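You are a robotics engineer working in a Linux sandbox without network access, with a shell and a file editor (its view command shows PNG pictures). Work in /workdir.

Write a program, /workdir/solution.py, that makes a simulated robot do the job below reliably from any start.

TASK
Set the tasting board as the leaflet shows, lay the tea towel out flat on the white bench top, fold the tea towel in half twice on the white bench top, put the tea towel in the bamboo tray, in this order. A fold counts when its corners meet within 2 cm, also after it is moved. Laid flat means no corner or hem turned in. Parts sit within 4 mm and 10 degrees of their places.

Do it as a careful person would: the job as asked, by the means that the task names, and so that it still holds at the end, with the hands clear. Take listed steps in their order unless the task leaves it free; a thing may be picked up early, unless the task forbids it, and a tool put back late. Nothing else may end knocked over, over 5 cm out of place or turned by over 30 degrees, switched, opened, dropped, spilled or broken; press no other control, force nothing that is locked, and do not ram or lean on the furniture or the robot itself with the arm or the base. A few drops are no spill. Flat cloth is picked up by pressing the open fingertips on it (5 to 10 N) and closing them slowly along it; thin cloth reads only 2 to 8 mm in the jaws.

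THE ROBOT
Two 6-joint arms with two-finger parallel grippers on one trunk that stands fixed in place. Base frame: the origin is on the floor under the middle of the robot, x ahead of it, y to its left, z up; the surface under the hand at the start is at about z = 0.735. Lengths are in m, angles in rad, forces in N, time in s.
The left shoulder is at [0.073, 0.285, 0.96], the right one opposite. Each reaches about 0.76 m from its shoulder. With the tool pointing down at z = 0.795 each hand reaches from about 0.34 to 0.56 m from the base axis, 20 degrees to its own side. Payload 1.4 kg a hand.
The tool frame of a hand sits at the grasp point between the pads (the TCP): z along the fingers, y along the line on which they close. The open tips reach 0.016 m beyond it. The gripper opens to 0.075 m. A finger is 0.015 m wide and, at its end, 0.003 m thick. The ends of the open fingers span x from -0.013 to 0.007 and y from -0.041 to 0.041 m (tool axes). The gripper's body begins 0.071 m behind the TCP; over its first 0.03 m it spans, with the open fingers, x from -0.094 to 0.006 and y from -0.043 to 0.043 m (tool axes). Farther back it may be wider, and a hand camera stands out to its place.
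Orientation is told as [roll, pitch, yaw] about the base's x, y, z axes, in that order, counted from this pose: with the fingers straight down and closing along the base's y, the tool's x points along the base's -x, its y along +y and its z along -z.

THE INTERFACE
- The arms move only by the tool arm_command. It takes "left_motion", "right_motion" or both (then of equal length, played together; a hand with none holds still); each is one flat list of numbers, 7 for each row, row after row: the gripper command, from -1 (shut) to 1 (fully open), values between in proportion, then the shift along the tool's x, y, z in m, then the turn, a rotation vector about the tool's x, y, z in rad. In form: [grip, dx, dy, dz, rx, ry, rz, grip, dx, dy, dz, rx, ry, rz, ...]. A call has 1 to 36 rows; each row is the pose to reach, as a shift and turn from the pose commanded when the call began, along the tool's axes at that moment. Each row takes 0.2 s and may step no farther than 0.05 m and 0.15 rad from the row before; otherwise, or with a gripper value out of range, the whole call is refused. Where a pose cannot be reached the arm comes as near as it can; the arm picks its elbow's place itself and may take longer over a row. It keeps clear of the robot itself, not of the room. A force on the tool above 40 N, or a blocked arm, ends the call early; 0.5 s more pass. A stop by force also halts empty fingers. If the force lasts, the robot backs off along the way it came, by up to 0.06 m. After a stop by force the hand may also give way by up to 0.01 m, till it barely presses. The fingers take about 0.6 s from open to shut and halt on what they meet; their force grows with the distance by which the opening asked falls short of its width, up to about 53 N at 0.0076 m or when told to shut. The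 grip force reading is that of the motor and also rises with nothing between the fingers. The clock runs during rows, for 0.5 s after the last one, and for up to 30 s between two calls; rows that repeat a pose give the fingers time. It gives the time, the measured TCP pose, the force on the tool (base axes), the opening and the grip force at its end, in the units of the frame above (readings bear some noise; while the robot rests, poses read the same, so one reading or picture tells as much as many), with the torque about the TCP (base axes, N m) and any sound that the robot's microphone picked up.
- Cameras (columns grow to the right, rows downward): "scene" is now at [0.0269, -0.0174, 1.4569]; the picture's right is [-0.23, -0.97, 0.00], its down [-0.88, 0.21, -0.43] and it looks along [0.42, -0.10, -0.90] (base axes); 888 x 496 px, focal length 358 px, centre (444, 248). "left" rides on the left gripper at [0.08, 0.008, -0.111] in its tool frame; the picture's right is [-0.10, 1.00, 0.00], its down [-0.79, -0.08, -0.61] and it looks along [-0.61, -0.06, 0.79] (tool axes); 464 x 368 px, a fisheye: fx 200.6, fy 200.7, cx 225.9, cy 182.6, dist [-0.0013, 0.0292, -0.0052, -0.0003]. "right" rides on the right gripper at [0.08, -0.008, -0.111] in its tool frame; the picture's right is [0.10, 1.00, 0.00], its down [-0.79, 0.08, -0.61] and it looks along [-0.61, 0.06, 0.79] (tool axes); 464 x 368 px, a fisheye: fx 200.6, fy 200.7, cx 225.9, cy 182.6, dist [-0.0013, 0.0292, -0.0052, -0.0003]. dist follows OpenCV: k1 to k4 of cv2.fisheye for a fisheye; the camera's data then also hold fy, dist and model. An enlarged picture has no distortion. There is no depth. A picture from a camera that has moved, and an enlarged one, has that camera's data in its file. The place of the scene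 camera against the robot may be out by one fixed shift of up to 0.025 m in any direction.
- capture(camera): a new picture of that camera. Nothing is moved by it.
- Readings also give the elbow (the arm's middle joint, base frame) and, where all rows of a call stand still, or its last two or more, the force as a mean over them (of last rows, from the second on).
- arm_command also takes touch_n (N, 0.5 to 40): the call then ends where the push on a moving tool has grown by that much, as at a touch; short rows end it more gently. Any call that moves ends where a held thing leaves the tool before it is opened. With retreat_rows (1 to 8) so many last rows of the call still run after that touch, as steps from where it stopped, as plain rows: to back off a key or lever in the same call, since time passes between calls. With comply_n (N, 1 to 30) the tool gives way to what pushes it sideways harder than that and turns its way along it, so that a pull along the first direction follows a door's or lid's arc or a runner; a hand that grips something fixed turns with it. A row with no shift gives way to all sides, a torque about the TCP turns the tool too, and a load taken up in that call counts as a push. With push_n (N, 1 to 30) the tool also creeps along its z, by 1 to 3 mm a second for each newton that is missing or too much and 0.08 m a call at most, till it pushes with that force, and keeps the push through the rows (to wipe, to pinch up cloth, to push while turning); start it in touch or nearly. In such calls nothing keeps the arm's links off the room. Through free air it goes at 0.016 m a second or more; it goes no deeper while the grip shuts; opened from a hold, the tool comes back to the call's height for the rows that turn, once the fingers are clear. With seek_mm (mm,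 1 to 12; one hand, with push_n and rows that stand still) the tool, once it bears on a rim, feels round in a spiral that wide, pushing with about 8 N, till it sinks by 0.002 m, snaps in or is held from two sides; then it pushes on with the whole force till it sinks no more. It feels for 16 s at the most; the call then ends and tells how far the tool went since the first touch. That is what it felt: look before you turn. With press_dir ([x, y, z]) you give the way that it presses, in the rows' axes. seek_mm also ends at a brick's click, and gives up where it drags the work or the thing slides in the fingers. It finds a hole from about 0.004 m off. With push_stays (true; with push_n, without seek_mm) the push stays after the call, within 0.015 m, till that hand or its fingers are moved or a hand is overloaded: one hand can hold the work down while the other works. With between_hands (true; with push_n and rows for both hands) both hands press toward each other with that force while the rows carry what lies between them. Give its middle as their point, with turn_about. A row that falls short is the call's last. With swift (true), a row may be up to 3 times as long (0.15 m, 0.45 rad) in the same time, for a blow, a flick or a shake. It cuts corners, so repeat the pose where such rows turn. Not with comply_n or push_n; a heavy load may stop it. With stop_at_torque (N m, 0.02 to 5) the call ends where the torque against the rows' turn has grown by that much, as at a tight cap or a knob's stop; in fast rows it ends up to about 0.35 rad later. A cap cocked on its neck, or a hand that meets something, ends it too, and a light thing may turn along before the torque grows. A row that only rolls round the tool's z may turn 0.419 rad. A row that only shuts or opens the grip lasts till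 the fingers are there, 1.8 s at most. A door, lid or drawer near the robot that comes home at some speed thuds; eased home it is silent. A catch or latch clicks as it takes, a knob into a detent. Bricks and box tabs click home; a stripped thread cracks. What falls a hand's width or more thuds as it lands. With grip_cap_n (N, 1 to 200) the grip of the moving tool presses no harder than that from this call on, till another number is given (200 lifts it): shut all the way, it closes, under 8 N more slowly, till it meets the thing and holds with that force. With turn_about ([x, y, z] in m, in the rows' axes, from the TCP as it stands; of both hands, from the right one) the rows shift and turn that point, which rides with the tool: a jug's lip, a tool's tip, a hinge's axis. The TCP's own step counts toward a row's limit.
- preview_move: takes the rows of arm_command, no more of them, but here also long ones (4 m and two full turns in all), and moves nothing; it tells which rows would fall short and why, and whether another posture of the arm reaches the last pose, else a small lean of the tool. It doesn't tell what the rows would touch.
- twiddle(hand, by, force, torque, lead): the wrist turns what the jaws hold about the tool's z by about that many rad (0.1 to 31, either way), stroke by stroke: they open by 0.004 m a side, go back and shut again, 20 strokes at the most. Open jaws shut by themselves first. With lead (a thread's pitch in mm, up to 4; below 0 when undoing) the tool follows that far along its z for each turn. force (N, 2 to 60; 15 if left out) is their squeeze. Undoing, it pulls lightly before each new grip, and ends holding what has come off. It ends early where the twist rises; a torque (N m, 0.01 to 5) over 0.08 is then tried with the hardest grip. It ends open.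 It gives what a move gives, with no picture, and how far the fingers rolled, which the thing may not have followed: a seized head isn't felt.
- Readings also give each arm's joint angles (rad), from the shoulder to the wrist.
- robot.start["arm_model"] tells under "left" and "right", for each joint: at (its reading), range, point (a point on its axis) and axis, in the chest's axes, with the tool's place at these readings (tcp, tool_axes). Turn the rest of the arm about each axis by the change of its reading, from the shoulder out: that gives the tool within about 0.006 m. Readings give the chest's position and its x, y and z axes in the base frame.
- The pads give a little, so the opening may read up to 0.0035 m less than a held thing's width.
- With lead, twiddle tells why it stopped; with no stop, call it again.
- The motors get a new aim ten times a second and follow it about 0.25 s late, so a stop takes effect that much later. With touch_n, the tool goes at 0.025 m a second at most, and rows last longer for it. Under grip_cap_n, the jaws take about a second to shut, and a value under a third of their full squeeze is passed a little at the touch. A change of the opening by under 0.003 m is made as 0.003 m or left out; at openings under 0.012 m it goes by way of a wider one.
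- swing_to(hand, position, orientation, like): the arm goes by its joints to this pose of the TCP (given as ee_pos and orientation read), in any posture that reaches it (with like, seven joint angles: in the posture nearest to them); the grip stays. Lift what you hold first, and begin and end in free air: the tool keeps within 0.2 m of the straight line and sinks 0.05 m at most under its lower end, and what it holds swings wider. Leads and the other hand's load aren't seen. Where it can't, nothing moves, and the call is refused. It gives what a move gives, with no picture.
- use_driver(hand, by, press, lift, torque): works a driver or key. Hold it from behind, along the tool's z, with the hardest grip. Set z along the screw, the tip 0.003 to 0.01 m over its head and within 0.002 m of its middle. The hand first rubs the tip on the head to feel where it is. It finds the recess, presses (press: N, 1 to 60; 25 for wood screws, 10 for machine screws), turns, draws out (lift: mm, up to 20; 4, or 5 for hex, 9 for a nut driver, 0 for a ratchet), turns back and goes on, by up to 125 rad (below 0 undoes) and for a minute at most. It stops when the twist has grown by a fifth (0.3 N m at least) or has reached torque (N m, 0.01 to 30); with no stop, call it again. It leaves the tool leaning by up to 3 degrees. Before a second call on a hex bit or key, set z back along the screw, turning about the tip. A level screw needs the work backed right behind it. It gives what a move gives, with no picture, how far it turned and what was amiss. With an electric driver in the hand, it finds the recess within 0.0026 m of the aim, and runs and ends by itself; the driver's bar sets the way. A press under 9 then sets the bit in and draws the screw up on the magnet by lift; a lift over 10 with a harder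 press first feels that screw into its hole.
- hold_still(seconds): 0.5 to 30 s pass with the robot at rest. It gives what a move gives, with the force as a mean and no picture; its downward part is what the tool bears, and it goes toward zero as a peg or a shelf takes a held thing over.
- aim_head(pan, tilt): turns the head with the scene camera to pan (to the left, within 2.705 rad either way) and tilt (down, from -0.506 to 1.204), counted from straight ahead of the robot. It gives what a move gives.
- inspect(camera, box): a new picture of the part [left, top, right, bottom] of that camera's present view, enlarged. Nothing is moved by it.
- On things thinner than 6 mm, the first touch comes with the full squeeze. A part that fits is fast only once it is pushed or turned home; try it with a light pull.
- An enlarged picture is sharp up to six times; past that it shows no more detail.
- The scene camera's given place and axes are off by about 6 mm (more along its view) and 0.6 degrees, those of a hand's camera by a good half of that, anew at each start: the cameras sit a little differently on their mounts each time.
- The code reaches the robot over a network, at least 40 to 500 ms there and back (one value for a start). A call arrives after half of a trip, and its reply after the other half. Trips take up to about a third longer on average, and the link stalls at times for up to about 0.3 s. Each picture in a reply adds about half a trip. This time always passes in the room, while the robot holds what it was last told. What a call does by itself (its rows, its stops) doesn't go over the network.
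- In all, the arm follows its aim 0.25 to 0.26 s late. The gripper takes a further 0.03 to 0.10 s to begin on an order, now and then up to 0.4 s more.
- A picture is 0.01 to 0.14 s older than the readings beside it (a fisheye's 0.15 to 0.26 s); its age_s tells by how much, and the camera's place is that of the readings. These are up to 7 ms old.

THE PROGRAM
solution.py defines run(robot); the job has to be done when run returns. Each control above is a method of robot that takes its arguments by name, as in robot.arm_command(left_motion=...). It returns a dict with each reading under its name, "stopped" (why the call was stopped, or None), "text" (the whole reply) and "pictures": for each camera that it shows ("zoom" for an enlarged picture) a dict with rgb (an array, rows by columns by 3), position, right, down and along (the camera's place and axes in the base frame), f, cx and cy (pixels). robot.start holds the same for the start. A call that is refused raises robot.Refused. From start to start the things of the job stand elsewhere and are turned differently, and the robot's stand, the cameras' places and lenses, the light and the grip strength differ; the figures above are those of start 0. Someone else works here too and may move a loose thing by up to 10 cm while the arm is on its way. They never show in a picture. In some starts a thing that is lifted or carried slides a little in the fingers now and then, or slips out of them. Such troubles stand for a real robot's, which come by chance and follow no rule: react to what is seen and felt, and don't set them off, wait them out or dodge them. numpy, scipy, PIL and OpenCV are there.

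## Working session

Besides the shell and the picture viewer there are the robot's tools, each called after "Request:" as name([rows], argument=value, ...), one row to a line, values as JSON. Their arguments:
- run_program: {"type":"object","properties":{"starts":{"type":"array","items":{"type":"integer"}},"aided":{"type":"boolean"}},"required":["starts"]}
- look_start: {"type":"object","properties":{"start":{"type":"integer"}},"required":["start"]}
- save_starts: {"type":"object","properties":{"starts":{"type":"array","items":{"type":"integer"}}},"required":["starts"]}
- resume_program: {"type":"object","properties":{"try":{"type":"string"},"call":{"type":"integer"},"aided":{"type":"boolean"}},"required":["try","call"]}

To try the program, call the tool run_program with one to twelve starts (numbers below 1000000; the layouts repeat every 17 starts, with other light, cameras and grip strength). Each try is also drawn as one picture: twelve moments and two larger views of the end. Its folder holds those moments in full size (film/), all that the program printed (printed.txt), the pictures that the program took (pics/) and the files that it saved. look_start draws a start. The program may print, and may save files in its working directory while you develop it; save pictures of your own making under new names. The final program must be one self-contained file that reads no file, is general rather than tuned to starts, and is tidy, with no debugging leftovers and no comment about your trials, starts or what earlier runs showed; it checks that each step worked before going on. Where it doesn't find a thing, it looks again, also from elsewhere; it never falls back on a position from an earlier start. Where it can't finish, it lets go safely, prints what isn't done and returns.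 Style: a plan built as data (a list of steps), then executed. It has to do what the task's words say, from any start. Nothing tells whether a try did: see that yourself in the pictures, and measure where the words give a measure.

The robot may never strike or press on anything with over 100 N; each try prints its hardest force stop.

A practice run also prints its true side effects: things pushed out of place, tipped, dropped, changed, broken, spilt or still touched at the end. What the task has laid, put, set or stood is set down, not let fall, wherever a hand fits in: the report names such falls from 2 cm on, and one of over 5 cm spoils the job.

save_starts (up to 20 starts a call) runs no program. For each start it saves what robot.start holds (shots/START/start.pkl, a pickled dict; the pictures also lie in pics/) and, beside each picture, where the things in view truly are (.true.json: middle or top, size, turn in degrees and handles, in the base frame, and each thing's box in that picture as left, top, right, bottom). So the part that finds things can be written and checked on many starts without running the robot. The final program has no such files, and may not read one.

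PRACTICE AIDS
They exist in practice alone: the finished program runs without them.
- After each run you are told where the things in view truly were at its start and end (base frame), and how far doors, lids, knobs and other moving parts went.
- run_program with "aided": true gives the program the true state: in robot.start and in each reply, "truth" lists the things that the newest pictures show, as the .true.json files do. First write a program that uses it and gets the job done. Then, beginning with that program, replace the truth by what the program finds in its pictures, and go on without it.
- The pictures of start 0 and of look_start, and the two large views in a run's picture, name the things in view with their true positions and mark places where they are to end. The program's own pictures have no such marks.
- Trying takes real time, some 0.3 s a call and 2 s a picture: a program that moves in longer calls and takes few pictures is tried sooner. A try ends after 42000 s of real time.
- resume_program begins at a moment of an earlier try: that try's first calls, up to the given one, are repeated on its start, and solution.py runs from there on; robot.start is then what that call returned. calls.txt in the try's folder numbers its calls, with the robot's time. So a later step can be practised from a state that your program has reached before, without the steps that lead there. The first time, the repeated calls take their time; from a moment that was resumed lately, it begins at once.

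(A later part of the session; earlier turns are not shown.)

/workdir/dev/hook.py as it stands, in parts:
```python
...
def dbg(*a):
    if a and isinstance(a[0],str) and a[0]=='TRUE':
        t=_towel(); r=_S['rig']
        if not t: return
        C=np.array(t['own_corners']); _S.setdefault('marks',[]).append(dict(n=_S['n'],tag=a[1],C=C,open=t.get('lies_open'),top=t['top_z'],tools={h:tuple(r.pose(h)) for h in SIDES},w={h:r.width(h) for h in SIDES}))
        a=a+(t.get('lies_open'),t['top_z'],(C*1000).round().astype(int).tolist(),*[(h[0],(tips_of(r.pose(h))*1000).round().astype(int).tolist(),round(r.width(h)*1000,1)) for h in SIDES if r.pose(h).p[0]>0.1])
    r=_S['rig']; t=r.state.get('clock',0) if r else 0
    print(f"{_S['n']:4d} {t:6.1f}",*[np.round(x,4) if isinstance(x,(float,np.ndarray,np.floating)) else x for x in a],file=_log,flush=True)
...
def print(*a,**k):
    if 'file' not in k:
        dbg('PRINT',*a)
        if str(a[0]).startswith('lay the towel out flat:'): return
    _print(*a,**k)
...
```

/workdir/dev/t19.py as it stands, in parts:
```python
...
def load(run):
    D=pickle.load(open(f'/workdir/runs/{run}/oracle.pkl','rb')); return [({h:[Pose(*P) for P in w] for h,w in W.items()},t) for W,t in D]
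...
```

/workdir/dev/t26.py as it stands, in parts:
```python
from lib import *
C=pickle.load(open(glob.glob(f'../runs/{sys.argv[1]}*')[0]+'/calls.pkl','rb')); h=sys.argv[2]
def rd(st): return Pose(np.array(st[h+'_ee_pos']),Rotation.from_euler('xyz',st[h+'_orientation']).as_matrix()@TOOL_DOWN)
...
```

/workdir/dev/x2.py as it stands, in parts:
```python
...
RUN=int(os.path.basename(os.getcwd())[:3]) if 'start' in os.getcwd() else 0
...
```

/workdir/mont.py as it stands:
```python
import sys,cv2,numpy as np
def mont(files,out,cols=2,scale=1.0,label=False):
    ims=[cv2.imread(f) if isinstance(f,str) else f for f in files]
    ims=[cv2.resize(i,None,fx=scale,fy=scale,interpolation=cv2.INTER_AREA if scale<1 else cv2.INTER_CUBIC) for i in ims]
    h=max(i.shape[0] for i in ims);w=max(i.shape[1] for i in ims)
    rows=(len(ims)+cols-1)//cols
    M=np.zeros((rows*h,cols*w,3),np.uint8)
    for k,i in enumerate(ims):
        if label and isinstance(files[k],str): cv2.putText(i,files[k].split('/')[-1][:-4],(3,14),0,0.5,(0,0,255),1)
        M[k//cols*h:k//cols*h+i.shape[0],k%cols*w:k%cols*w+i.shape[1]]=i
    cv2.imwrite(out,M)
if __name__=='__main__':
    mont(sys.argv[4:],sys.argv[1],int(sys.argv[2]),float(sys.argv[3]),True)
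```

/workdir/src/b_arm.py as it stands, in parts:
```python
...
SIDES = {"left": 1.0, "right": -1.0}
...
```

```bash
free -m; cat /sys/fs/cgroup/memory.max 2>/dev/null; nproc; df -h /workdir | tail -1; cd /workdir; for s in 226 229 232; do awk '{if($2-p>25)print FILENAME,$0; p=$2}' runs/062_start$s/calls.txt; done; cat dev/lib.py; cat dev/tv.py; cat dev/build.py
```

```text
               total        used        free      shared  buff/cache   available
Mem:            3984         344        3154          13         714        3640
Swap:              0           0           0
2
/dev/vda        252G  3.1G   79G   4% /
runs/062_start226/calls.txt 1264 1984.6 s inspect
runs/062_start229/calls.txt 1336 1850.7 s inspect
runs/062_start232/calls.txt 945 1553.3 s inspect
import glob as _g
def dbg(*a): print('   #',*[np.round(x,4) if isinstance(x,(float,np.ndarray,np.floating)) else x for x in a])
for _f in sorted(_g.glob('/workdir/src/*.py')):
    exec(compile(open(_f).read(),_f,'exec'))
import pickle,sys,glob
sys.path.insert(0,'/workdir')
from mont import mont
np.set_printoptions(precision=4,suppress=True,linewidth=170)
def bgr(v): return np.clip(v.rgb[...,::-1]*200,0,255).astype(np.uint8).copy()
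def dots(im,uv,c=(0,0,255),r=1):
    for p in np.asarray(uv).reshape(-1,2):
        if np.all(np.abs(p)<5000): cv2.circle(im,(int(round(p[0]*16)),int(round(p[1]*16))),int(r*16),c,-1,cv2.LINE_AA,4)
    return im
def tr(e,name): return [t for t in e['truth'] if t['name']==name and 'centre' in t]
def views(run):
    V=pickle.load(open(glob.glob(f'/workdir/runs/{run}')[0]+'/views.pkl','rb')); return {e['n']:e for e in V}
def view_of(e):
    p=dict(e['pic']); p['rgb']=cv2.imdecode(p['rgb'],-1); v=View(p,e['white']); v.pose=Pose(*e['pose']); return v
from lib import *
from t16 import cloth_of
# tv.py cols size RUN:n ...  towel from above (x up, y left) with quad, true corners, and the fingertips of the next press
ims=[]; S=int(sys.argv[2])
for a in sys.argv[3:]:
    run,n=a.split(':'); V=views(run+'*'); ks=[k for k in V if V[k]['cam']=='scene']; k=max(ks) if n=='end' else min(ks,key=lambda k:abs(k-int(n))); e=V[k]; v=view_of(e); c=cloth_of(v)
    q=c.quad(); mid=q.mean(0); R=np.abs(c.line-mid).max()+0.015
    g=np.linspace(R,-R,S); P=np.stack([*np.meshgrid(mid[0]+g,mid[1]+g,indexing='ij'),np.full((S,S),0.738)],-1)
    uv=v.project(P.reshape(-1,3)).reshape(S,S,2).astype(np.float32); im=cv2.remap(v.rgb.astype(np.float32),uv[...,0],uv[...,1],cv2.INTER_CUBIC)[...,::-1]
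    im=np.clip(im*330,0,255).astype(np.uint8).copy(); px=lambda p:tuple(int(round(t)) for t in ((mid+R-np.array(p)[:2])/(2*R)*(S-1))[::-1])
    M=pickle.load(open(glob.glob(f'../runs/{run}*')[0]+'/marks.pkl','rb')); p=[m for m in M if m['tag']=='pressed' and k<m['n']<k+45]
    for h,t in (p[0]['tools'].items() if p else []):
        T=Pose(*t)
        for s in(-1,1): cv2.circle(im,px(tips_of(T)+s*p[0]['w'][h]/2*T.R[:,1]),3,(0,140,255),-1)
    for m in [*middles_of(q),*q]: cv2.circle(im,px(m),2,(255,0,0),-1)
    t=[x for x in e['truth'] or [] if x['name']=='tea towel' and 'own_corners' in x]
    for p in (t[0]['own_corners'] if t else []): cv2.circle(im,px(p),2,(0,0,255),-1)
    cv2.putText(im,f'{run} {k}',(3,14),0,.5,(0,0,255),1); ims.append(im); print(run,k,(middles_of(q)*1e3).round().tolist(),(sides_of(q)*1e3).round())
mont(ims,'../pics/a.png',int(sys.argv[1]),1)
"""build.py [final | extra.py ...]: joins src/ into solution.py"""
import sys,glob,re
src='\n\n'.join(open(f).read() for f in sorted(glob.glob('/workdir/src/*.py')))
if sys.argv[1:]==['final']:
    src=re.sub(r'(?m)^ *(else:\n *)?dbg\(.*\n(?= *\S|\n)',lambda m:'',src) if False else src
    src=re.sub(r'(?m)^( *)else:\n\1    dbg\(.*\n(?!\1    )','',src)
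    src=re.sub(r'(?m)^ *dbg\(.*\n','',src)
else:
    src+='\n\n'+open('/workdir/dev/hook.py').read()+''.join('\n\n'+open(f).read() for f in sys.argv[1:])
compile(src,'solution.py','exec')
open('/workdir/solution.py','w').write(src); print(len(src.splitlines()),'lines')

import ast as _ast, collections as _c
_t=_ast.parse(''.join(open(f).read()+'\n' for f in sorted(__import__('glob').glob('/workdir/src/*.py'))))
_n=[x.name for x in _t.body if isinstance(x,(_ast.FunctionDef,_ast.ClassDef))]+[t.id for x in _t.body if isinstance(x,_ast.Assign) for T in x.targets for t in _ast.walk(T) if isinstance(t,_ast.Name)]
_d=[k for k,v in _c.Counter(_n).items() if v>1]
assert not _d,('DUPLICATE NAMES',_d)
```

```bash
cd /workdir/dev; cat > r2.py <<'E'
import sys,re,glob
# r2.py RUN [from to]: compact round table
for d in sorted(glob.glob('/workdir/runs/'+sys.argv[1]+'*')):
    lo,hi=(int(sys.argv[2]),int(sys.argv[3])) if len(sys.argv)>3 else (0,99999)
    print('==',d.split('/')[-1],end='')
    for l in open(d+'/dbg.txt'):
        w=l.split()
        if len(w)<3 or not w[0].isdigit() or not lo<=int(w[0])<=hi: continue
        if w[2]=='TRUE' and w[3]=='look':
            C=eval(re.search(r'\[\[.*?\]\]',l).group(0)); print(f"\n{w[0]} {w[4]} t{round(float(w[5])*1000-735)} z{','.join(str(c[2]-735) for c in C)}",end=' ')
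        elif w[2]=='GAPS': print(w[3][0],' '.join(w[4:8]),''.join(x if max(map(int,x[1:].split(',')))>5 else '|' for x in w[8:12]),end=' ')
        elif w[2]=='LAY': print('>'+{'lay_out':'L','turn_over':'T'}.get(w[3],w[3])+{'0.011':'c','0.024':'h','0.038':'H'}.get(w[4],' '+w[4]),end=' ')
        elif w[2]=='MEND': print('>M'+w[3],end=' ')
        elif w[2]=='BACK': print('b'+str(int(float(w[3])*1000)),end=' ')
        elif w[2]=='PRINT': print('!'+' '.join(w[3:]).split(': ')[-1][:32],end=' ')
        elif w[2]=='STEP' and 'towel' in l: print('#'+''.join(x[0] for x in w[3:]),end=' ')
    print()
E
python3 r2.py 062_start224; python3 r2.py 062_start226 0 1440
```

```text
== 062_start224#lttof 
273 0.35 t48 z1,1,1,1 >Lc b25 !the arm was blocked (arm near th !the force on the tool passed its 
315 0.38 t32 z6,1,8,1 >Lc b25 !the arm was blocked (arm near th !the force on the tool passed its 
353 0.37 t37 z1,1,24,15 >Lc !the fingers didn't catch the tow 
391 0.4 t37 z2,1,18,12 >Lc !the fingers didn't catch the tow 
422 0.4 t32 z1,1,6,12 >Lc b25 
459 0.32 t34 z1,1,1,10 >Lc b6 
494 0.33 t30 z14,1,1,9 >Lc b6 
537 0.62 t29 z22,2,1,1 >Lc !the fingers didn't catch the tow 
568 0.63 t27 z9,2,1,4 >Lc b25 
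613 0.75 t29 z1,2,4,2 >Lc b25 
644 0.84 t30 z5,1,1,1 F 7/6 36/22 38/5 76/30 ||7,13,22|4,1,25|26,0,0 >Lc !the fingers didn't catch the tow 
682 0.8 t20 z1,1,2,1 F 14/3 32/23 18/12 96/28 |||12,15,35|53,16,16 >Lc !the fingers didn't catch the tow 
713 0.82 t18 z1,1,3,1 F 19/4 34/21 11/11 93/29 |||5,12,33|49,13,15 >Lc b25 
748 0.8 t23 z2,1,1,1 F 49/14 12/5 10/12 73/14 |23,1,0||0,7,16|50,24,24 >Lc b6 
798 0.8 t20 z7,1,3,1 F 34/4 18/5 0/6 84/19 |27,7,7||0,0,23|61,33,6 >Lc b25 
833 0.83 t27 z2,2,1,1 F 29/11 9/5 8/9 70/15 |16,0,0||2,9,23|50,21,11 >Lc b6 
875 0.93 t15 z4,1,1,11 F 6/4 6/2 12/5 26/13 ||||14,5,1 >M13 
878 0.93 t15 z4,1,1,11 F 6/4 6/2 12/5 26/13 ||||14,5,1 >M3 
907 0.94 t13 z3,1,1,8 F 4/4 4/2 9/7 20/8 ||||10,4,1 >Th !the fingers didn't catch the tow 
944 0.93 t17 z3,1,1,8 F 4/4 20/2 4/8 20/6 ||12,5,0||9,3,0 >M7 
967 0.94 t10 z3,1,1,9 F 7/3 3/2 17/6 9/7 ||0,1,6|| >Th !the force on the tool passed its 
1004 0.94 t10 z3,1,1,9 F 1/1 5/2 9/6 16/7 ||||8,4,0 >Th !the fingers didn't catch the tow 
1063 0.91 t18 z3,1,1,9 F 8/5 24/5 6/7 19/7 |13,6,1|12,4,0||10,3,0 >M4 
1084 0.92 t12 z3,1,1,10 F 0/2 17/3 6/7 18/7 ||8,2,0||11,6,1 >Th !the fingers didn't catch the tow 
1115 0.92 t20 z3,1,1,10 F 2/2 23/5 5/7 18/7 |10,5,0|12,4,0||8,2,0 >M7 
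1138 0.93 t13 z3,1,1,10 F 13/2 6/3 16/5 8/7 |||| !spread 0.93 [ 3 1 1 10] L20 t628 #fttih 
1141 0.93 t13 z3,1,1,10 !the fingers didn't catch the tow 
1195 0.93 t12 z3,1,1,10 !the towel doesn't lie flat !fold_on FAILED 0.93 [268 274] L2 #lttof 
1198 0.93 t12 z3,1,1,10 F 1/2 24/4 5/8 18/6 ||12,4,0||7,1,0 >M7 
1219 0.94 t10 z3,1,1,10 F 13/2 3/2 16/5 8/8 ||||0,0,6 >Th !the fingers didn't catch the tow 
1276 0.93 t11 z3,1,1,10 F 20/4 2/3 17/5 6/8 ||1,3,7||1,2,8 >Th !the fingers didn't catch the tow 
1331 0.93 t10 z3,1,1,10 F 18/3 2/2 17/5 6/8 ||1,3,7||0,2,8 >Th !the fingers didn't catch the tow 
1389 0.94 t11 z3,1,1,10 F 18/3 2/2 17/5 6/8 ||0,2,7||1,1,7 >Lc !the fingers didn't catch the tow 
1420 0.94 t13 z3,1,1,10 F 3/3 22/4 4/6 19/7 ||6,1,0||7,0,0 >Th !the fingers didn't catch the tow 
1473 0.93 t12 z3,1,2,10 F 1/2 23/4 5/7 19/7 ||9,3,0||9,2,1 >Th !the fingers didn't catch the tow 
1504 0.92 t15 z3,1,1,10 F 2/1 28/5 6/8 18/7 ||13,5,1||7,1,0 >M7 
1527 0.91 t15 z3,1,1,10 F 2/1 31/5 7/8 19/7 ||16,7,0||7,0,0 >Th !the fingers didn't catch the tow 
1564 0.91 t15 z3,1,1,10 F 4/2 34/5 7/8 18/7 ||17,8,1||6,0,0 >M7 
1587 0.92 t16 z3,2,1,10 F 1/1 23/9 12/6 19/8 ||6,0,1|8,8,8| >M1 
1626 0.92 t15 z3,1,1,10 F 1/1 25/11 11/6 20/7 ||7,1,0|7,8,7|6,1,0 >Lc !the fingers didn't catch the tow 
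1659 0.93 t17 z3,1,1,10 F 2/1 32/10 4/7 19/7 |2,1,7|10,1,1||7,2,0 >M1 
1696 0.93 t11 z3,1,1,10 F 4/1 23/7 7/7 19/7 ||8,1,1||8,2,0 >Th !the fingers didn't catch the tow 
1745 0.93 t11 z3,1,2,10 F 2/2 27/4 7/8 19/7 ||13,5,0||7,1,0 >M7 
1768 0.94 t10 z3,1,1,10 F 3/2 12/3 12/5 14/8 |||5,6,5| !spread 0.94 [ 3 1 1 10] L9 t8171 #fttih 
1771 0.94 t10 z3,1,1,10 !the fingers didn't catch the tow 
1807 0.93 t15 z3,1,1,10 !the towel doesn't lie flat !fold_on FAILED 0.93 [261 274] L9 
== 062_start226#lttof 
274 0.3 t48 z1,1,1,1 >Lc b25 
320 0.34 t39 z18,2,1,1 >Lc b6 
360 0.4 t32 z16,1,1,3 >Lc b25 
402 0.88 t24 z1,11,1,1 F 12/13 13/2 27/7 35/13 ||11,14,11|15,14,16| >M12 
423 0.91 t18 z1,10,1,1 F 13/13 12/3 18/6 28/10 ||11,12,9|7,3,4| >M8 
426 0.91 t18 z1,10,1,1 F 13/13 12/3 18/6 28/10 ||11,12,9|7,3,4| >M7 
449 0.92 t17 z1,10,1,1 F 14/13 4/4 19/7 39/10 |||10,6,6|10,5,3 >M3 
482 0.91 t21 z1,10,1,1 F 14/13 4/4 23/4 30/10 ||4,10,14|10,6,8| >M9 
485 0.91 t21 z1,10,1,1 F 14/13 4/4 23/5 30/10 ||4,10,14|10,7,8| >M0 
514 0.93 t21 z1,8,1,1 F 16/7 2/5 12/5 37/9 ||||8,5,6 >Th 
546 0.82 t20 z6,11,16,1 T 9/6 43/4 38/5 3/3 ||49,48,42|| >Lh !the fingers didn't catch the tow 
597 0.83 t20 z7,11,16,1 T 11/6 42/4 43/3 4/2 ||48,49,46|| >Lh !the fingers didn't catch the tow 
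628 0.82 t19 z7,11,16,1 T 12/6 42/4 45/3 4/2 ||48,49,47|| >Lh !the fingers didn't catch the tow 
659 0.8 t19 z7,11,16,1 T 11/6 44/3 50/3 12/2 ||48,49,50|| >Lc !the fingers didn't catch the tow 
690 0.82 t19 z7,11,16,1 T 11/6 44/3 46/3 12/4 ||47,48,47|| >Lh !the fingers didn't catch the tow 
721 0.81 t19 z7,11,16,2 T 11/6 44/3 51/3 15/3 ||48,49,51|| >Lh !the fingers didn't catch the tow 
756 0.8 t20 z7,11,16,2 T 10/6 45/3 53/3 15/4 ||49,51,52||6,0,0 >Lh !the fingers didn't catch the tow 
791 0.81 t19 z7,11,16,2 T 10/6 44/3 52/3 13/4 ||48,50,52|| >Lc !the fingers didn't catch the tow 
822 0.81 t20 z7,11,14,1 T 9/6 44/3 47/3 19/5 ||46,46,47|0,1,7| >Lh !the fingers didn't catch the tow 
855 0.81 t20 z7,11,14,1 T 8/4 44/3 47/3 18/4 ||46,46,47|| >Lh !the fingers didn't catch the tow 
886 0.82 t19 z7,11,14,1 T 8/4 43/3 48/3 15/7 ||45,46,48|| >Lh !the fingers didn't catch the tow 
917 0.83 t19 z7,11,14,1 T 8/4 42/2 46/3 14/8 ||44,45,47|| >Lc !the fingers didn't catch the tow 
957 0.82 t19 z7,11,13,1 T 7/5 43/3 44/3 23/9 ||45,45,46|| >M3 
996 0.82 t19 z7,11,13,1 T 9/5 43/3 46/3 18/7 ||45,46,47|| >Lh !the fingers didn't catch the tow 
1040 0.81 t19 z7,11,13,3 T 6/5 43/3 53/3 22/6 ||47,49,52||6,0,0 >Lh !the force on the tool passed its 
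1072 0.83 t19 z7,11,13,4 T 9/4 41/3 51/3 3/1 ||44,48,50|| >Lh !the force on the tool passed its 
1093 0.83 t19 z7,11,13,4 T 9/4 41/3 51/3 4/1 ||45,48,50|| >Lh !the force on the tool passed its 
1110 0.83 t19 z7,11,13,4 T 9/4 41/3 51/3 4/1 ||45,48,50|| >Lh !the force on the tool passed its 
1131 0.83 t19 z7,11,13,4 T 9/5 41/3 51/3 4/1 ||44,48,50|| >Lh !the force on the tool passed its 
1152 0.83 t19 z7,11,13,4 T 9/4 41/3 51/3 3/1 ||45,48,50|| >Lh !the fingers didn't catch the tow 
1221 0.81 t21 z8,11,13,10 T 7/5 42/3 54/4 7/5 ||46,49,54|| >Lh !the fingers didn't catch the tow 
1258 0.82 t19 z8,11,13,8 T 7/4 42/3 51/3 4/4 ||45,48,51|| >Lc !the fingers didn't catch the tow 
1309 0.81 t17 z15,11,12,7 T 9/5 40/4 67/12 2/3 ||44,47,51|9,1,0| >Lh !the right hand's way is out of r !the left hand's way is out of re !the left hand's way is out of re 
1370 0.83 t16 z14,11,13,7 T 10/6 40/3 53/7 2/2 ||42,44,45|| >Lh !the fingers didn't catch the tow 
1423 0.82 t16 z14,11,13,7 T 9/6 42/3 58/10 3/2 ||44,46,47|| >Lh 
```

```bash
cd /workdir; sh_() { awk -v a=$2 -v b=$3 '$1>=a && $1<=b' runs/062_start$1/dbg.txt | grep -v -E "survey|PREVIEW ok" | cut -c1-170; }; sh_ 224 908 942; echo; sh_ 224 1142 1192; echo; sh_ 226 597 626
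```

```text
 911 1429.7 cloth seen left [ 0.567 -1.669 -1.216] [-0.423 -0.189 -0.56 ] 0.6222
 913 1431.3 cloth seen right [13.089 -6.187  7.373] [ 2.142 -1.254  0.004] 0.8243
 916 1434.9 tip seen left [ -0.5 -19.5   0. ] 0.8046
 916 1434.9 hover left [ -1.042 -19.715   7.345]
 918 1437.4 tip seen left [ -1.  -17.5   0. ] 0.9164
 918 1437.4 hover left [ -0.942 -16.815   8.145]
 920 1439.8 tip seen left [  0.5 -10.5   0. ] 0.8997
 920 1439.8 hover left [-1.242 -9.315  7.345]
 922 1442.1 tip seen left [-1.5 -1.   0. ] 0.7692
 922 1442.1 hover left [-0.742 -1.915  7.545]
 924 1444.4 tip seen left [ 0.  -0.5  0. ] 0.6358
 926 1446.1 cloth seen left [-0.809 -3.993 -0.11 ] [ 0.455 -0.553  0.675] 0.4394
 926 1446.1 pressed left 0.3555 [-1.542 -1.915  0.   ] [-0.5, -1.4, 8.8]
 928 1448.5 tip seen right [ 9.5 -6.   0. ] 0.9418
 928 1448.5 hover right [ 9.047 -7.224  6.049]
 930 1451.0 tip seen right [0.5 0.  0. ] 0.9364
 930 1451.0 hover right [0.547 0.176 7.449]
 932 1453.7 tip seen right [-1.  0.  0.] 0.9298
 932 1453.7 pressed right 3.9511 [-3.453 -1.024  0.   ] [-1.3, -1.5, 8.1]
 932 1453.7 TRUE pressed 0.95 0.748 [[601, 198, 738], [571, -89, 736], [282, -49, 736], [339, 230, 743]] ('l', [355, 220, 736], 42.4) ('r', [319, -44, 736], 43.4)
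 934 1458.6 TRUE shut 0.91 0.746 [[602, 190, 738], [561, -95, 736], [312, -68, 736], [331, 223, 743]] ('l', [362, 220, 735], 0.0) ('r', [330, -48, 736], 1.8)
 936 1463.0  
 936 1463.0 PRINT lay the towel out flat: the fingers didn't catch the towel

1145 1877.3 cloth seen right [ 1.87   1.583 -0.962] [-0.917 -0.735  0.984] 0.6033
1147 1879.5 cloth seen left [-17.075  21.982  -4.834] [1.542 0.332 0.362] 0.2749
1150 1883.6 tip seen right [-4.  1.  0.] 0.7036
1150 1883.6 hover right [-4.204  1.632  8.57 ]
1152 1886.5 tip seen right [0.5 0.  0. ] 0.7578
1152 1886.5 hover right [-0.304 -0.468  7.57 ]
1154 1889.0 tip seen right [-6.  4.  0.] 0.6271
1156 1891.1 cloth seen right [-6.021 -1.932 -0.552] [ 0.071 -0.598 -0.193] 0.5618
1156 1891.1 pressed right -0.0699 [5.486 1.004 0.592] [1.0, 1.4, 9.4]
1159 1895.1 tip seen right [-10.5   0.5   0. ] 0.7674
1159 1895.1 hover right [-10.972   0.206   7.492]
1161 1898.0 tip seen right [ 4. -4.  0.] 0.826
1161 1898.0 hover right [ 4.029 -3.594  7.592]
1163 1900.9 tip seen right [ 2.5 -4.   0. ] 0.7034
1163 1900.9 hover right [ 4.729 -4.694  9.392]
1165 1903.8 tip seen right [-3.  6.  0.] 0.7629
1165 1903.8 hover right [-3.671  6.306  7.992]
1167 1906.5 tip seen right [ 3. -1.  0.] 0.9481
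1167 1906.5 pressed right -0.892 [-4.214  5.104  0.   ] [1.3, 0.9, 9.5]
1170 1911.6 tip seen right [-1.5  0.   0. ] 0.8733
1170 1911.6 hover right [-1.779 -0.142  7.9  ]
1172 1914.2 tip seen right [0.5 0.5 0. ] 0.6877
1174 1916.3 cloth seen right [-6.456 -4.087  0.011] [-0.309 -0.258 -0.059] 0.5562
1174 1916.3 pressed right 0.6 [3.013 0.606 0.084] [-0.1, 0.5, 9.7]
1176 1919.1 tip seen left [  3.5 -19.5   0. ] 0.3564
1178 1921.2 cloth seen left [-14.229   0.864  -5.384] [ 0.286  0.665 -1.689] 0.2686
1178 1921.2 hover left [0.649 0.189 9.7  ]
1180 1923.8 tip seen left [ 6.5 16.   0. ] 0.527
1182 1925.9 cloth seen left [-22.159 -10.755  -1.839] [ 0.748 -1.653 -1.576] 0.2219
1182 1925.9 pressed left 0.2002 [0.349 0.189 0.   ] [-3.2, -0.2, 9.5]
1182 1925.9 TRUE pressed 0.93 0.746 [[601, 187, 738], [580, -100, 736], [304, -78, 736], [331, 208, 745]] ('l', [458, 196, 736], 38.2) ('r', [429, -70, 736], 38.2)
1183 1931.8 TRUE gathered False 0.93 0.75 [[603, 183, 738], [568, -106, 736], [306, -83, 736], [331, 208, 745]] ('l', [467, 195, 735], 12.0) ('r', [428, -70, 736], 11.6)
1185 1934.9 TRUE shut 0.92 0.751 [[604, 181, 738], [563, -108, 736], [307, -84, 736], [331, 207, 745]] ('l', [468, 195, 736], 0.0) ('r', [429, -70, 737], 2.8)
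1187 1945.0  
1187 1945.0 PRINT fold the towel in half: the fingers didn't catch the towel

 597  914.4 TRUE look 0.83 0.755 [[489, 255, 742], [483, -32, 746], [284, -44, 751], [277, 244, 736]]
 597  914.4 GAPS True 11/6 42/4 43/3 4/2 |0,0,0 |48,49,46 |0,0,0 |1,0,0 0.8408
 597  914.4 LAY lay_out 0.024
 601  927.7 cloth seen left [ 1.774 -0.455  0.239] [-0.371 -0.062 -0.299] 0.6245
 603  929.5 cloth seen right [ 6.174  4.092 -0.044] [-0.152  0.518  2.488] 0.3893
 606  933.2 tip seen left [ 0.  -0.5  0. ] 0.903
 606  933.2 hover left [-0.036 -0.22   7.758]
 608  935.5 tip seen left [0.5 0.5 0. ] 0.911
 608  935.5 pressed left -0.6585 [0.364 0.68  0.   ] [-1.1, 0.3, 10.7]
 610  938.0 tip seen right [  0. -20.   0.] 0.3313
 612  939.8 cloth seen right [ 5.047  7.665 -0.575] [-0.091  0.256  2.116] 0.3504
 612  939.8 hover right [-0.752 -1.493  7.619]
 614  942.1 tip seen right [  4.  -19.5   0. ] 0.2284
 616  943.9 cloth seen right [ 4.189  6.645 -0.522] [-0.363  1.452  1.994] 0.3443
 616  943.9 pressed right -2.3192 [-1.752 -0.993 -0.2  ] [-0.3, -0.1, 12.2]
 616  943.9 TRUE pressed 0.83 0.755 [[489, 255, 742], [483, -32, 746], [284, -44, 751], [277, 244, 736]] ('l', [315, 237, 736], 44.0) ('r', [317, -32, 736], 44.0)
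 618  949.3 TRUE shut 0.81 0.754 [[481, 259, 742], [482, -29, 746], [280, -43, 750], [297, 245, 736]] ('l', [320, 237, 735], 2.2) ('r', [318, -34, 732], 0.0)
 620  953.5  
 620  953.5 PRINT lay the towel out flat: the fingers didn't catch the towel
```

```bash
cd /workdir/dev; cat > t64.py <<'E'
from lib import *
import matplotlib
E
python3 -c "import matplotlib" 2>&1 | tail -1; cat > t64.py <<'E'
from lib import *
# offsets at each 'pressed' mark
ims=[]
for d in sorted(glob.glob('/workdir/runs/'+sys.argv[1]+'*')):
    try: M=pickle.load(open(d+'/marks.pkl','rb')); C=pickle.load(open(d+'/calls.pkl','rb'))
    except Exception: continue
    ns=np.array([c['n'] for c in C])
    for h in SIDES:
        im=np.full((150,420,3),255,np.uint8)
        for y in(-40,-20,0,20,40): cv2.line(im,(0,int(75-1.5*y)),(420,int(75-1.5*y)),(220,220,220),1)
        k=0
        for i,m in enumerate(M):
            if m['tag']!='pressed' or m['tools'][h][0][2]>0.77: continue
            st=C[np.searchsorted(ns,m['n'],'right')-1]['st']; off=(m['tools'][h][0]-np.array(st[h+'_ee_pos']))*1e3
            nx=[x for x in M[i+1:i+3] if x['tag']=='shut']; k+=1
            if nx and nx[0]['w'][h]<0.0006: cv2.line(im,(k*9,0),(k*9,150),(180,180,255),3)
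            for v,c in zip(off,((0,0,255),(0,160,0),(255,0,0))): cv2.circle(im,(k*9,int(75-1.5*np.clip(v,-48,48))),2,c,-1)
        cv2.putText(im,d[-3:]+h[0],(360,14),0,.5,(0,0,0),1); cv2.rectangle(im,(0,0),(419,149),(0,0,0),1); ims.append(im)
mont(ims,'../pics/a.png',4,1)
E
python3 t64.py 062
```

```text
ModuleNotFoundError: No module named 'matplotlib'
```

View /workdir/pics/a.png

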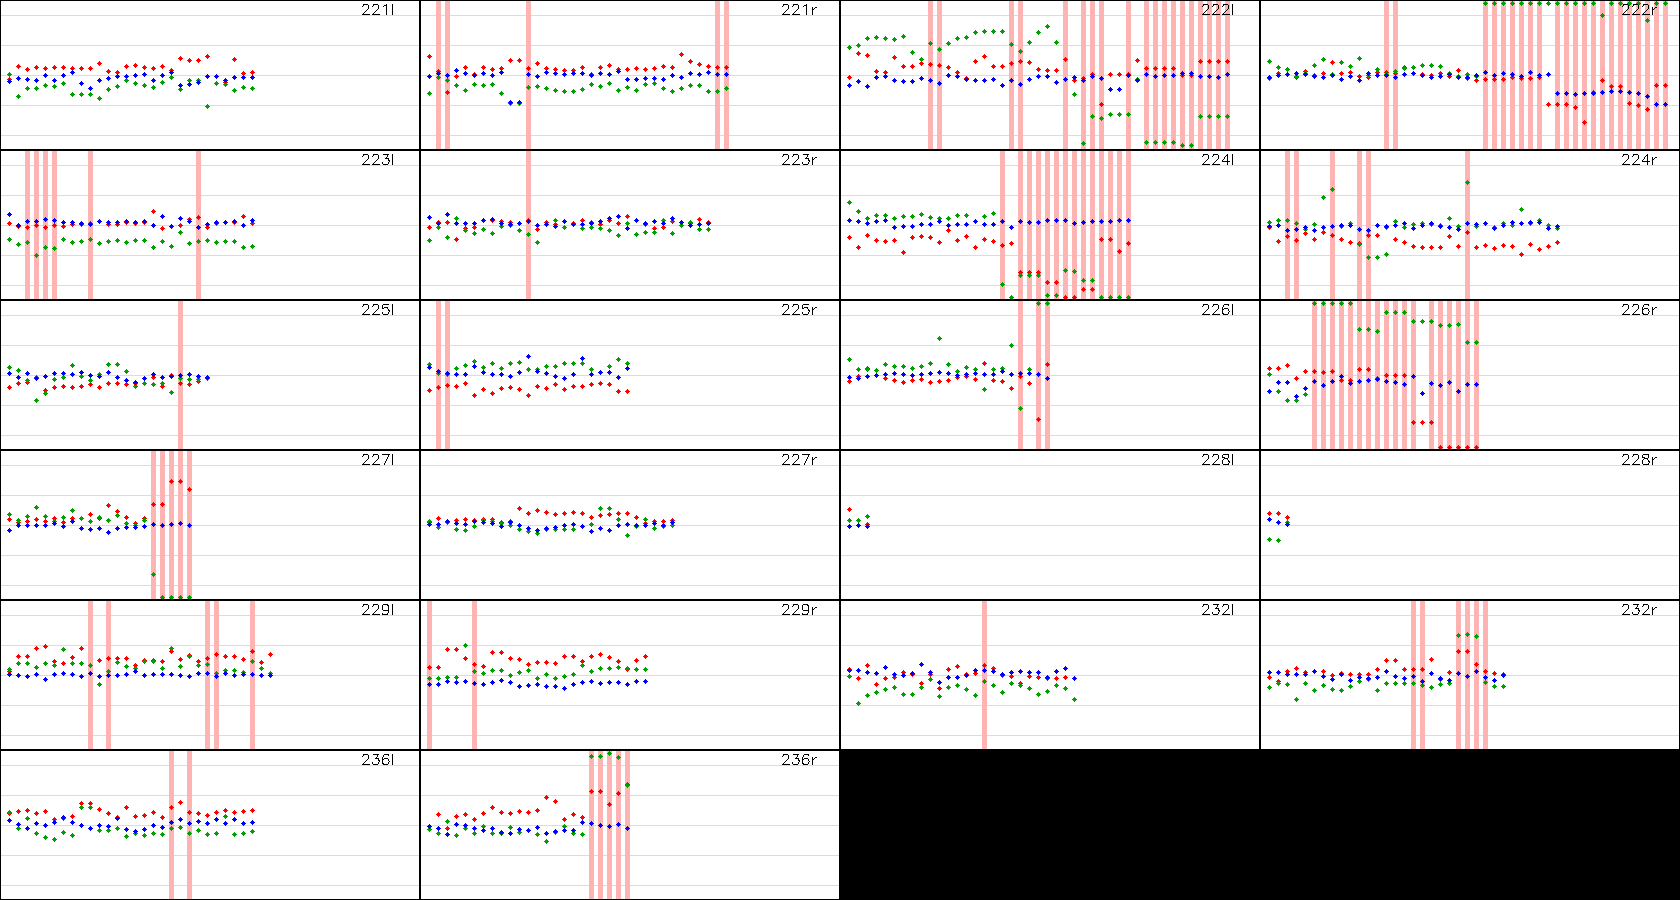

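```bash
cd /workdir/dev; for s in 221 223 225; do python3 r2.py 062_start$s; done | sed "s/the fingers didn't catch the tow/MISS/g"
```

```text
== 062_start221#lttof 
269 0.32 t44 z1,1,1,1 >Lc b25 
300 0.69 t43 z1,14,1,2 >Lc !MISS 
331 0.73 t51 z1,7,3,1 >Lc !MISS 
371 0.77 t28 z1,1,2,2 >Lc b6 
406 1.0 t9 z1,1,3,2 F 1/2 1/3 0/3 1/1 |||| !spread 1.0 [1 1 3 2] L4 t1079 #fttih 
409 1.0 t9 z1,1,3,2 
457 0.51 t12 z1,1,9,1 !fold_on 0.51 [4 8] L4 t1305 
460 0.51 t12 z1,1,9,1 !press_c 0.51 [4 8] L4 t1383 #tttl 
486 0.51 t11 z1,1,9,1 !turn_le 0.51 [4 7] L4 t1458 #fttiha 
501 0.51 t11 z1,2,8,1 
548 0.26 t22 z6,7,3,6 !fold_ag 0.26 [ 8 11 13] L4 t1783 #tttttt 
551 0.26 t22 z6,7,3,6 !turn_to 0.26 [ 8 11 14] L4 t1852 #pttitt 
566 0.26 t22 z6,7,3,6 !put_in_ 0.27 [ 8 8 11] L4 t1986 #cttitt 
591 0.27 t22 z11,13,7,11 !check_t 0.27 [ 8 8 11] L4 t1992 #lttof 
596 0.27 t22 z11,13,7,11 >from_tray 0 
620 0.19 t41 z1,2,1,1 >L bring 
638 0.2 t33 z1,3,1,1 >Lc b25 
675 0.4 t34 z1,3,1,13 >Lc b25 
714 0.93 t21 z10,4,8,1 F 5/5 30/29 0/2 68/27 |||0,0,21|18,0,0 >Lc !MISS 
743 0.9 t20 z3,4,8,1 F 5/5 31/26 2/3 73/27 |||0,4,30|23,2,0 >Lc b25 
780 0.98 t16 z3,6,8,1 F 4/3 26/28 0/3 6/7 |||| >M1 
814 0.97 t10 z3,6,8,1 F 4/4 28/26 0/3 6/6 |||| >Th 
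845 0.84 t26 z2,9,9,26 T 31/30 35/1 41/2 0/2 ||38,39,40|| >M0 
874 0.84 t12 z2,9,9,6 T 15/3 35/1 42/2 1/3 ||38,40,41|| >Lh b6 
905 0.97 t15 z1,1,1,9 F 13/4 4/6 3/4 5/5 |||| !spread 0.97 [1 1 1 9] L7 t3698 #fttih 
908 0.97 t15 z1,1,1,9 
946 0.51 t14 z12,14,2,1 !fold_on 0.51 [5 8] L7 t3880 
949 0.51 t14 z12,14,2,1 !press_c 0.51 [6 7] L7 t3957 #tttl 
975 0.51 t14 z12,14,2,1 !turn_le 0.5 [4 7] L7 t4034 #fttiha 
990 0.5 t14 z12,13,2,1 
1030 0.25 t30 z1,2,5,7 !fold_ag 0.25 [15 15 19] L7 t4307 #tttttt 
1033 0.25 t30 z1,2,5,7 !turn_to 0.25 [15 16 20] L7 t4359 #pttitt 
1048 0.25 t30 z1,2,6,7 !put_in_ 0.25 [14 15 16] L7 t4480 #cttitt 
1073 0.25 t35 z6,5,13,11 !check_t 0.25 [14 15 16] L7 t4486 #lttof 
1078 0.25 t35 z6,5,13,11 >from_tray 0 
1102 0.21 t34 z3,6,1,1 >L bring 
1119 0.22 t31 z5,6,1,1 >L bring 
1136 0.22 t28 z6,6,1,1 >L bring 
1153 0.22 t27 z5,6,1,1 >L bring 
1170 0.22 t27 z5,6,1,1 >L bring 
1187 0.22 t26 z6,6,2,1 >L bring 
1204 0.23 t25 z5,6,3,1 >L bring 
1221 0.23 t25 z5,6,4,1 >Lc b6 
1253 0.37 t31 z2,3,1,1 >Lc b6 
1292 0.45 t26 z16,2,18,2 >Lc b25 
1330 0.44 t36 z16,5,14,1 >Lc b25 
1360 0.45 t30 z14,1,7,2 >Lc b25 
1398 0.5 t30 z15,6,5,2 >Lc !MISS 
1429 0.51 t26 z11,6,5,1 >Lc !MISS 
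1463 0.52 t26 z9,7,7,1 !time up in lay the towel out fla 
== 062_start223#lttof 
287 0.31 t43 z1,1,1,1 >Lc b25 !the left hand's way is out of re 
320 0.34 t47 z1,1,16,9 >Lc b6 
367 0.55 t31 z1,1,1,19 >Lc !MISS 
392 0.58 t29 z1,1,1,19 >Lc !MISS 
426 0.61 t27 z1,1,1,19 >Lc !MISS 
453 0.63 t28 z1,1,1,19 >Lc !MISS 
482 0.63 t28 z1,1,1,19 >Lc b6 
513 0.94 t17 z1,1,1,1 F 1/1 26/12 3/4 8/6 |2,5,13||| >M6 
532 0.95 t15 z1,1,1,1 F 6/3 16/9 3/3 7/7 |||| >M1 
577 0.96 t14 z1,1,1,1 F 4/3 29/27 3/3 7/7 |||| >Th 
608 0.8 t16 z3,1,3,3 T 1/2 52/2 40/2 0/1 ||52,52,49|| >Lh b25 
639 0.84 t31 z2,1,1,11 F 72/13 0/3 0/6 25/5 ||||32,42,54 >Lc !MISS 
666 0.84 t28 z1,1,1,12 F 68/21 0/3 0/7 24/5 |7,7,0|||26,33,44 >Lc !MISS 
693 0.9 t22 z1,2,1,7 F 41/6 3/5 9/6 11/4 ||||12,16,24 >M15 
696 0.9 t22 z1,2,1,7 F 15/6 28/5 15/8 6/3 ||22,17,12|| >M7 
699 0.9 t22 z1,2,1,7 F 40/6 4/5 8/7 12/4 ||||12,16,24 >M14 
718 0.93 t18 z1,3,1,7 F 29/4 4/5 9/7 5/5 ||||2,5,13 >M15 
741 0.94 t15 z1,3,1,7 F 23/5 3/5 9/7 4/3 ||||1,2,8 >Th 
774 0.83 t16 z5,9,1,3 T 2/4 44/2 43/1 9/7 ||42,42,44|| >Lh b25 
805 0.87 t23 z1,1,1,1 F 20/6 3/3 2/4 47/12 ||||39,34,32 >M13 
826 0.92 t19 z1,1,1,1 F 8/5 3/3 2/4 33/10 ||||27,20,17 >M13 !the arm was blocked (arm near th !the right hand's way is out of r 
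852 0.91 t19 z1,1,1,1 F 8/5 3/3 2/4 39/13 ||||29,21,17 >M13 !the arm was blocked (arm near th 
877 0.9 t18 z1,1,1,1 F 8/6 3/2 2/4 46/13 ||||34,22,17 >M13 !the arm was blocked (arm near th 
902 0.9 t18 z1,1,1,1 F 8/6 3/3 2/4 46/13 ||||34,22,16 >M13 !the arm was blocked (arm near th 
927 0.9 t18 z1,1,1,1 F 8/6 3/3 2/4 47/13 ||||34,22,16 >M13 !the arm was blocked (arm near th 
952 0.9 t18 z1,1,1,1 F 8/6 3/3 2/4 46/13 ||||34,23,16 >M13 !the arm was blocked (arm near th 
977 0.9 t18 z1,1,1,1 F 8/6 3/3 2/4 46/13 ||||34,22,17 >M13 !the arm was blocked (arm near th 
1002 0.9 t18 z1,1,1,1 F 8/6 3/2 2/4 46/13 ||||34,23,17 >M13 
1005 0.9 t18 z1,1,1,1 F 8/6 3/3 2/4 46/13 ||||35,22,17 >M14 
1026 0.94 t19 z1,1,1,1 F 4/4 2/3 2/4 37/13 ||||25,10,3 >M13 
1029 0.94 t19 z1,1,1,1 F 4/4 2/3 2/4 37/13 ||||25,10,3 >M3 
1060 0.93 t16 z1,1,1,1 F 4/5 1/3 2/4 36/13 ||||27,15,7 >M14 
1081 0.94 t17 z1,1,1,1 F 3/4 1/2 2/4 35/13 ||||23,9,3 >Th 
1114 0.79 t19 z1,2,3,2 T 1/2 57/13 62/13 1/2 ||56,50,51|| >Lh b6 
1145 0.98 t10 z4,3,1,9 F 0/3 1/3 3/6 1/2 |||| !spread 0.98 [4 3 1 9] L15 t4013 #fttih 
1148 0.98 t10 z4,3,1,9 
1196 0.5 t11 z3,1,3,10 !fold_on 0.5 [7 8] L15 t4267 
1199 0.5 t11 z3,1,3,10 !press_c 0.5 [7 9] L15 t4351 #tttl 
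1226 0.5 t10 z3,1,3,10 !turn_le 0.51 [6 9] L15 t4421 #fttiha 
1241 0.51 t11 z3,1,3,11 
1302 0.31 t28 z1,1,2,2 !fold_ag 0.31 [69 82 87] L15 t603 #tttttt 
1305 0.31 t28 z1,1,2,2 !the corners of the folded towel  !turn_to FAILED 0.31 [69 82 87] L #lttof 
1308 0.31 t28 z1,1,2,2 >Lc b25 !the left hand's way is out of re !the force on the tool passed its 
1355 0.29 t35 z1,9,1,1 >Lc b25 
1397 0.43 t36 z1,11,1,12 >Lc b6 
1432 0.63 t29 z3,14,11,12 >Lc !MISS 
1463 0.64 t29 z2,9,11,14 >Lc b6 
1500 0.94 t24 z4,1,12,13 F 11/9 9/10 1/4 29/13 |||0,0,6|8,1,1 >M3 
1531 0.97 t13 z7,1,12,9 F 8/7 8/10 1/4 16/7 |||| >M1 
1560 0.95 t13 z8,1,12,9 F 9/7 10/8 4/4 16/7 |||| >Th 
1591 0.85 t14 z8,2,1,12 T 4/5 41/2 39/6 4/4 ||46,46,44|| >Lh b6 
1622 0.97 t10 z1,1,1,1 F 5/4 5/3 8/10 3/3 |||| !spread 0.97 [1 1 1 1] L7 t8036 #fttih 
1625 0.97 t10 z1,1,1,1 
1666 0.52 t11 z2,1,2,1 !fold_on 0.52 [ 9 10] L7 t8314 
1669 0.52 t11 z2,1,2,1 !press_c 0.51 [10 10] L7 t8434 #tttl 
1696 0.51 t11 z2,1,2,1 !turn_le 0.52 [9 9] L7 t8510 #fttiha 
1711 0.52 t12 z2,1,2,2 !time up in fold the towel in hal 
== 062_start225#lttof 
317 0.31 t50 z1,1,1,1 >Lc b25 
362 0.42 t32 z3,1,1,1 >Lc !MISS 
393 0.44 t32 z2,1,1,1 >Lc !MISS 
424 0.46 t32 z1,1,1,3 >Lc b25 
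468 0.5 t35 z1,1,1,1 >Lc b6 
504 0.74 t30 z3,3,1,1 >Lc b25 
540 0.95 t18 z1,1,1,1 F 0/2 8/5 7/5 19/7 |||| >Th 
571 0.78 t20 z1,3,6,6 T 2/2 49/5 45/11 1/3 ||58,56,54|| >Lh b25 
618 0.88 t20 z9,9,7,8 F 27/4 1/2 1/3 30/3 ||||33,33,30 >M14 !the arm was blocked (arm near th 
640 0.88 t20 z9,9,7,8 F 27/4 1/2 1/3 30/2 ||||33,33,30 >M14 
661 0.91 t20 z9,9,7,8 F 3/4 14/3 29/3 2/4 ||17,22,26|| >M9 
664 0.91 t20 z9,9,7,8 F 3/4 14/2 29/3 2/4 ||17,21,26|| >M8 
667 0.91 t20 z9,9,7,8 F 3/4 14/2 29/3 2/4 ||17,22,26|| >M7 
690 0.95 t13 z8,6,7,6 F 4/3 2/1 13/3 4/4 ||0,2,8|| !spread 0.95 [8 6 7 6] L8 t2702 #fttih 
693 0.95 t13 z8,6,7,6 
729 0.51 t17 z9,1,1,12 !fold_on 0.51 [11 19] L8 t2898 
732 0.51 t17 z9,1,1,12 !press_c 0.51 [11 19] L8 t2981 #tttl 
759 0.51 t20 z9,1,1,11 !turn_le 0.51 [10 19] L8 t3043 #fttiha 
774 0.51 t20 z9,1,1,11 
828 0.25 t23 z11,4,3,1 !fold_ag 0.25 [12 13 14] L8 t3391 #tttttt 
831 0.25 t23 z11,4,3,1 !turn_to 0.26 [12 13 13] L8 t3454 #pttitt 
846 0.26 t22 z11,4,4,2 !put_in_ 0.27 [12 14 16] L8 t3584 #cttitt 
871 0.27 t26 z18,8,9,6 !check_t 0.27 [12 14 16] L8 t3591 #lttof 
876 0.27 t26 z18,8,9,6 >from_tray 0 
900 0.22 t37 z8,3,4,1 >L bring 
917 0.24 t27 z6,2,3,1 >Lc b6 !the left hand's way is out of re !the left hand's way is out of re !the left hand's way is out of re !the tea towel isn't in view 
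965 0.22 t45 z1,1,6,1 >L bring 
982 0.23 t36 z1,2,4,1 >L bring 
999 0.24 t37 z1,2,5,1 >L bring 
1016 0.23 t41 z1,2,5,1 >L bring 
1033 0.23 t40 z1,2,5,1 >Lc b6 
1069 0.31 t62 z2,2,5,1 >Lc b6 
1107 0.31 t40 z1,8,1,3 >Lc b25 
1158 0.35 t42 z1,10,1,4 >Lc !MISS 
1189 0.36 t42 z1,5,1,4 >Lc b25 
1226 0.31 t36 z1,4,1,5 >Lc b25 
1263 0.29 t36 z2,7,2,5 >Lc b25 !the force on the tool passed its 
1321 0.29 t39 z3,8,1,5 !time up in lay the towel out fla 
```

```bash
cd /workdir; for f in runs/*/views.pkl; do d=$(dirname $f); echo -n "$(basename $d):$(grep -c 'tip seen' $d/dbg.txt) "; done; echo; grep -n -A14 "def finger_clouds" src/*.py; grep -n -A12 "def covered" src/c_view.py;  grep -n -A22 "^class View" src/c_view.py
```

```text
010_start10:0 010_start6:0 011_start29:0 011_start39:0 011_start60:0 015_start0:0 015_start17:0 017_start188:0 017_start189:0 017_start190:0 017_start191:0 017_start192:0 017_start193:0 017_start194:0 017_start197:0 017_start198:0 017_start200:0 017_start201:0 017_start202:0 019_start198:0 020_start184:0 021_start198:0 022_start198:0 023_start198:0 024_start198:0 025_start198:0 026_start198:0 027_start184:0 028_start184:0 029_start192:0 030_start192:0 031_start192:0 032_start192:0 035_start184:0 036_start184:0 038_start211:0 039_start208:0 040_start208:0 041_start208:0 042_start208:0 043_start208:0 044_start208:0 045_start208:0 046_start208:0 047_start208:0 048_start208:0 049_start208:0 050_start208:0 051_start208:0 052_start208:0 053_start208:0 054_start208:0 055_start208:10 056_start208:10 057_start208:10 058_start220:7 059_start220:31 060_start220:8 
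src/d_things.py:102:def finger_clouds(opening):
src/d_things.py-103-    """Points round each finger, in the tool's axes."""
src/d_things.py-104-    cloud = np.array([(x, opening / 2 + y, TIP - back) for back in (0.0, 0.06)
src/d_things.py-105-                      for x in (0.0065, -0.0065 - back) for y in (0.0, 0.0034 + 0.17 * back)])
src/d_things.py-106-    return [cloud, cloud * [1, -1, 1]]
src/d_things.py-107-
src/d_things.py-108-
src/d_things.py-109-def finger_edges(opening):
src/d_things.py-110-    """The two edges that taper toward each fingertip, in the tool's axes."""
src/d_things.py-111-    back, edges = np.linspace(0.002, 0.017, 16)[:, None], []
src/d_things.py-112-    for side in (-1, 1):
src/d_things.py-113-        for start, way, outward in (([-0.0065, 0.0004, TIP], [-1, 0, -1], -1), ([0.0065, 0.0034, TIP], [0, 0.17, -1], 1)):
src/d_things.py-114-            start, way = (start + np.array([0, opening / 2, 0])) * [1, side, 1], np.array(way) * [1, side, 1]
src/d_things.py-115-            edges.append(Edge(start + back * way, np.tile(unit(way), (16, 1)),
src/d_things.py-116-                              np.tile([0, side * outward, 0], (16, 1)), "-light", 0.05))
68:    def covered(self, clouds, margin):
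69-        """A mask of the picture's part that convex clouds of points take up, grown by a margin in pixels."""
70-        mask = np.zeros(self.light.shape, np.uint8)
71-        for cloud in clouds:
72-            uv = np.clip(self.project(cloud), -2000, 2000)
73-            cv2.fillConvexPoly(mask, cv2.convexHull(np.round(uv).astype(np.int32)), 1)
74-        return grown(mask, margin)
75-
76-    def box_round(self, points):
77-        uv = self.project(points)
78-        low = np.clip(uv.min(0), 0, self.size - 12)
79-        return floats([*low, *np.clip(uv.max(0), low + 10, self.size)])
80-
3:class View:
4-    """A picture with its camera's data and white-balanced colour measures."""
5-
6-    def __init__(self, picture, white=None, shift=(0, 0, 0)):
7-        self.rgb = np.asarray(picture["rgb"], np.float32)
8-        axes = np.array([picture["right"], picture["down"], picture["along"]], float).T
9-        self.pose = Pose(np.array(picture["position"], float) + axes @ shift, Rotation.from_matrix(axes).as_matrix())
10-        self.focal = np.array([picture["f"], picture.get("fy", picture["f"])])
11-        self.centre = np.array([picture["cx"], picture["cy"]]) - 0.5
12-        self.dist = picture.get("dist") if picture.get("model") == "fisheye" else None
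13-        self.size = np.array(self.rgb.shape[1::-1])
14-        self.white = self.bench_colour() if white is None else white
15-        self.rgb /= self.white
16-        r, g, b = np.moveaxis(self.rgb, -1, 0)
17-        total = r + g + b + 0.08
18-        self.light = total / 3
19-        self.warm = (r - b) / total
20-        self.red = np.minimum(1.25 * (r + b) - 2.5 * g, 1.5 * (r - g)) / total
21-        self.green = (g - r) / total
22-        self.glaze = np.maximum(self.green, 0)
23-        off_hue = cv2.blur(g - b, (3, 3))
24-        self.teal = (g - r - np.maximum(3 * off_hue, -off_hue)) / total
25-
```

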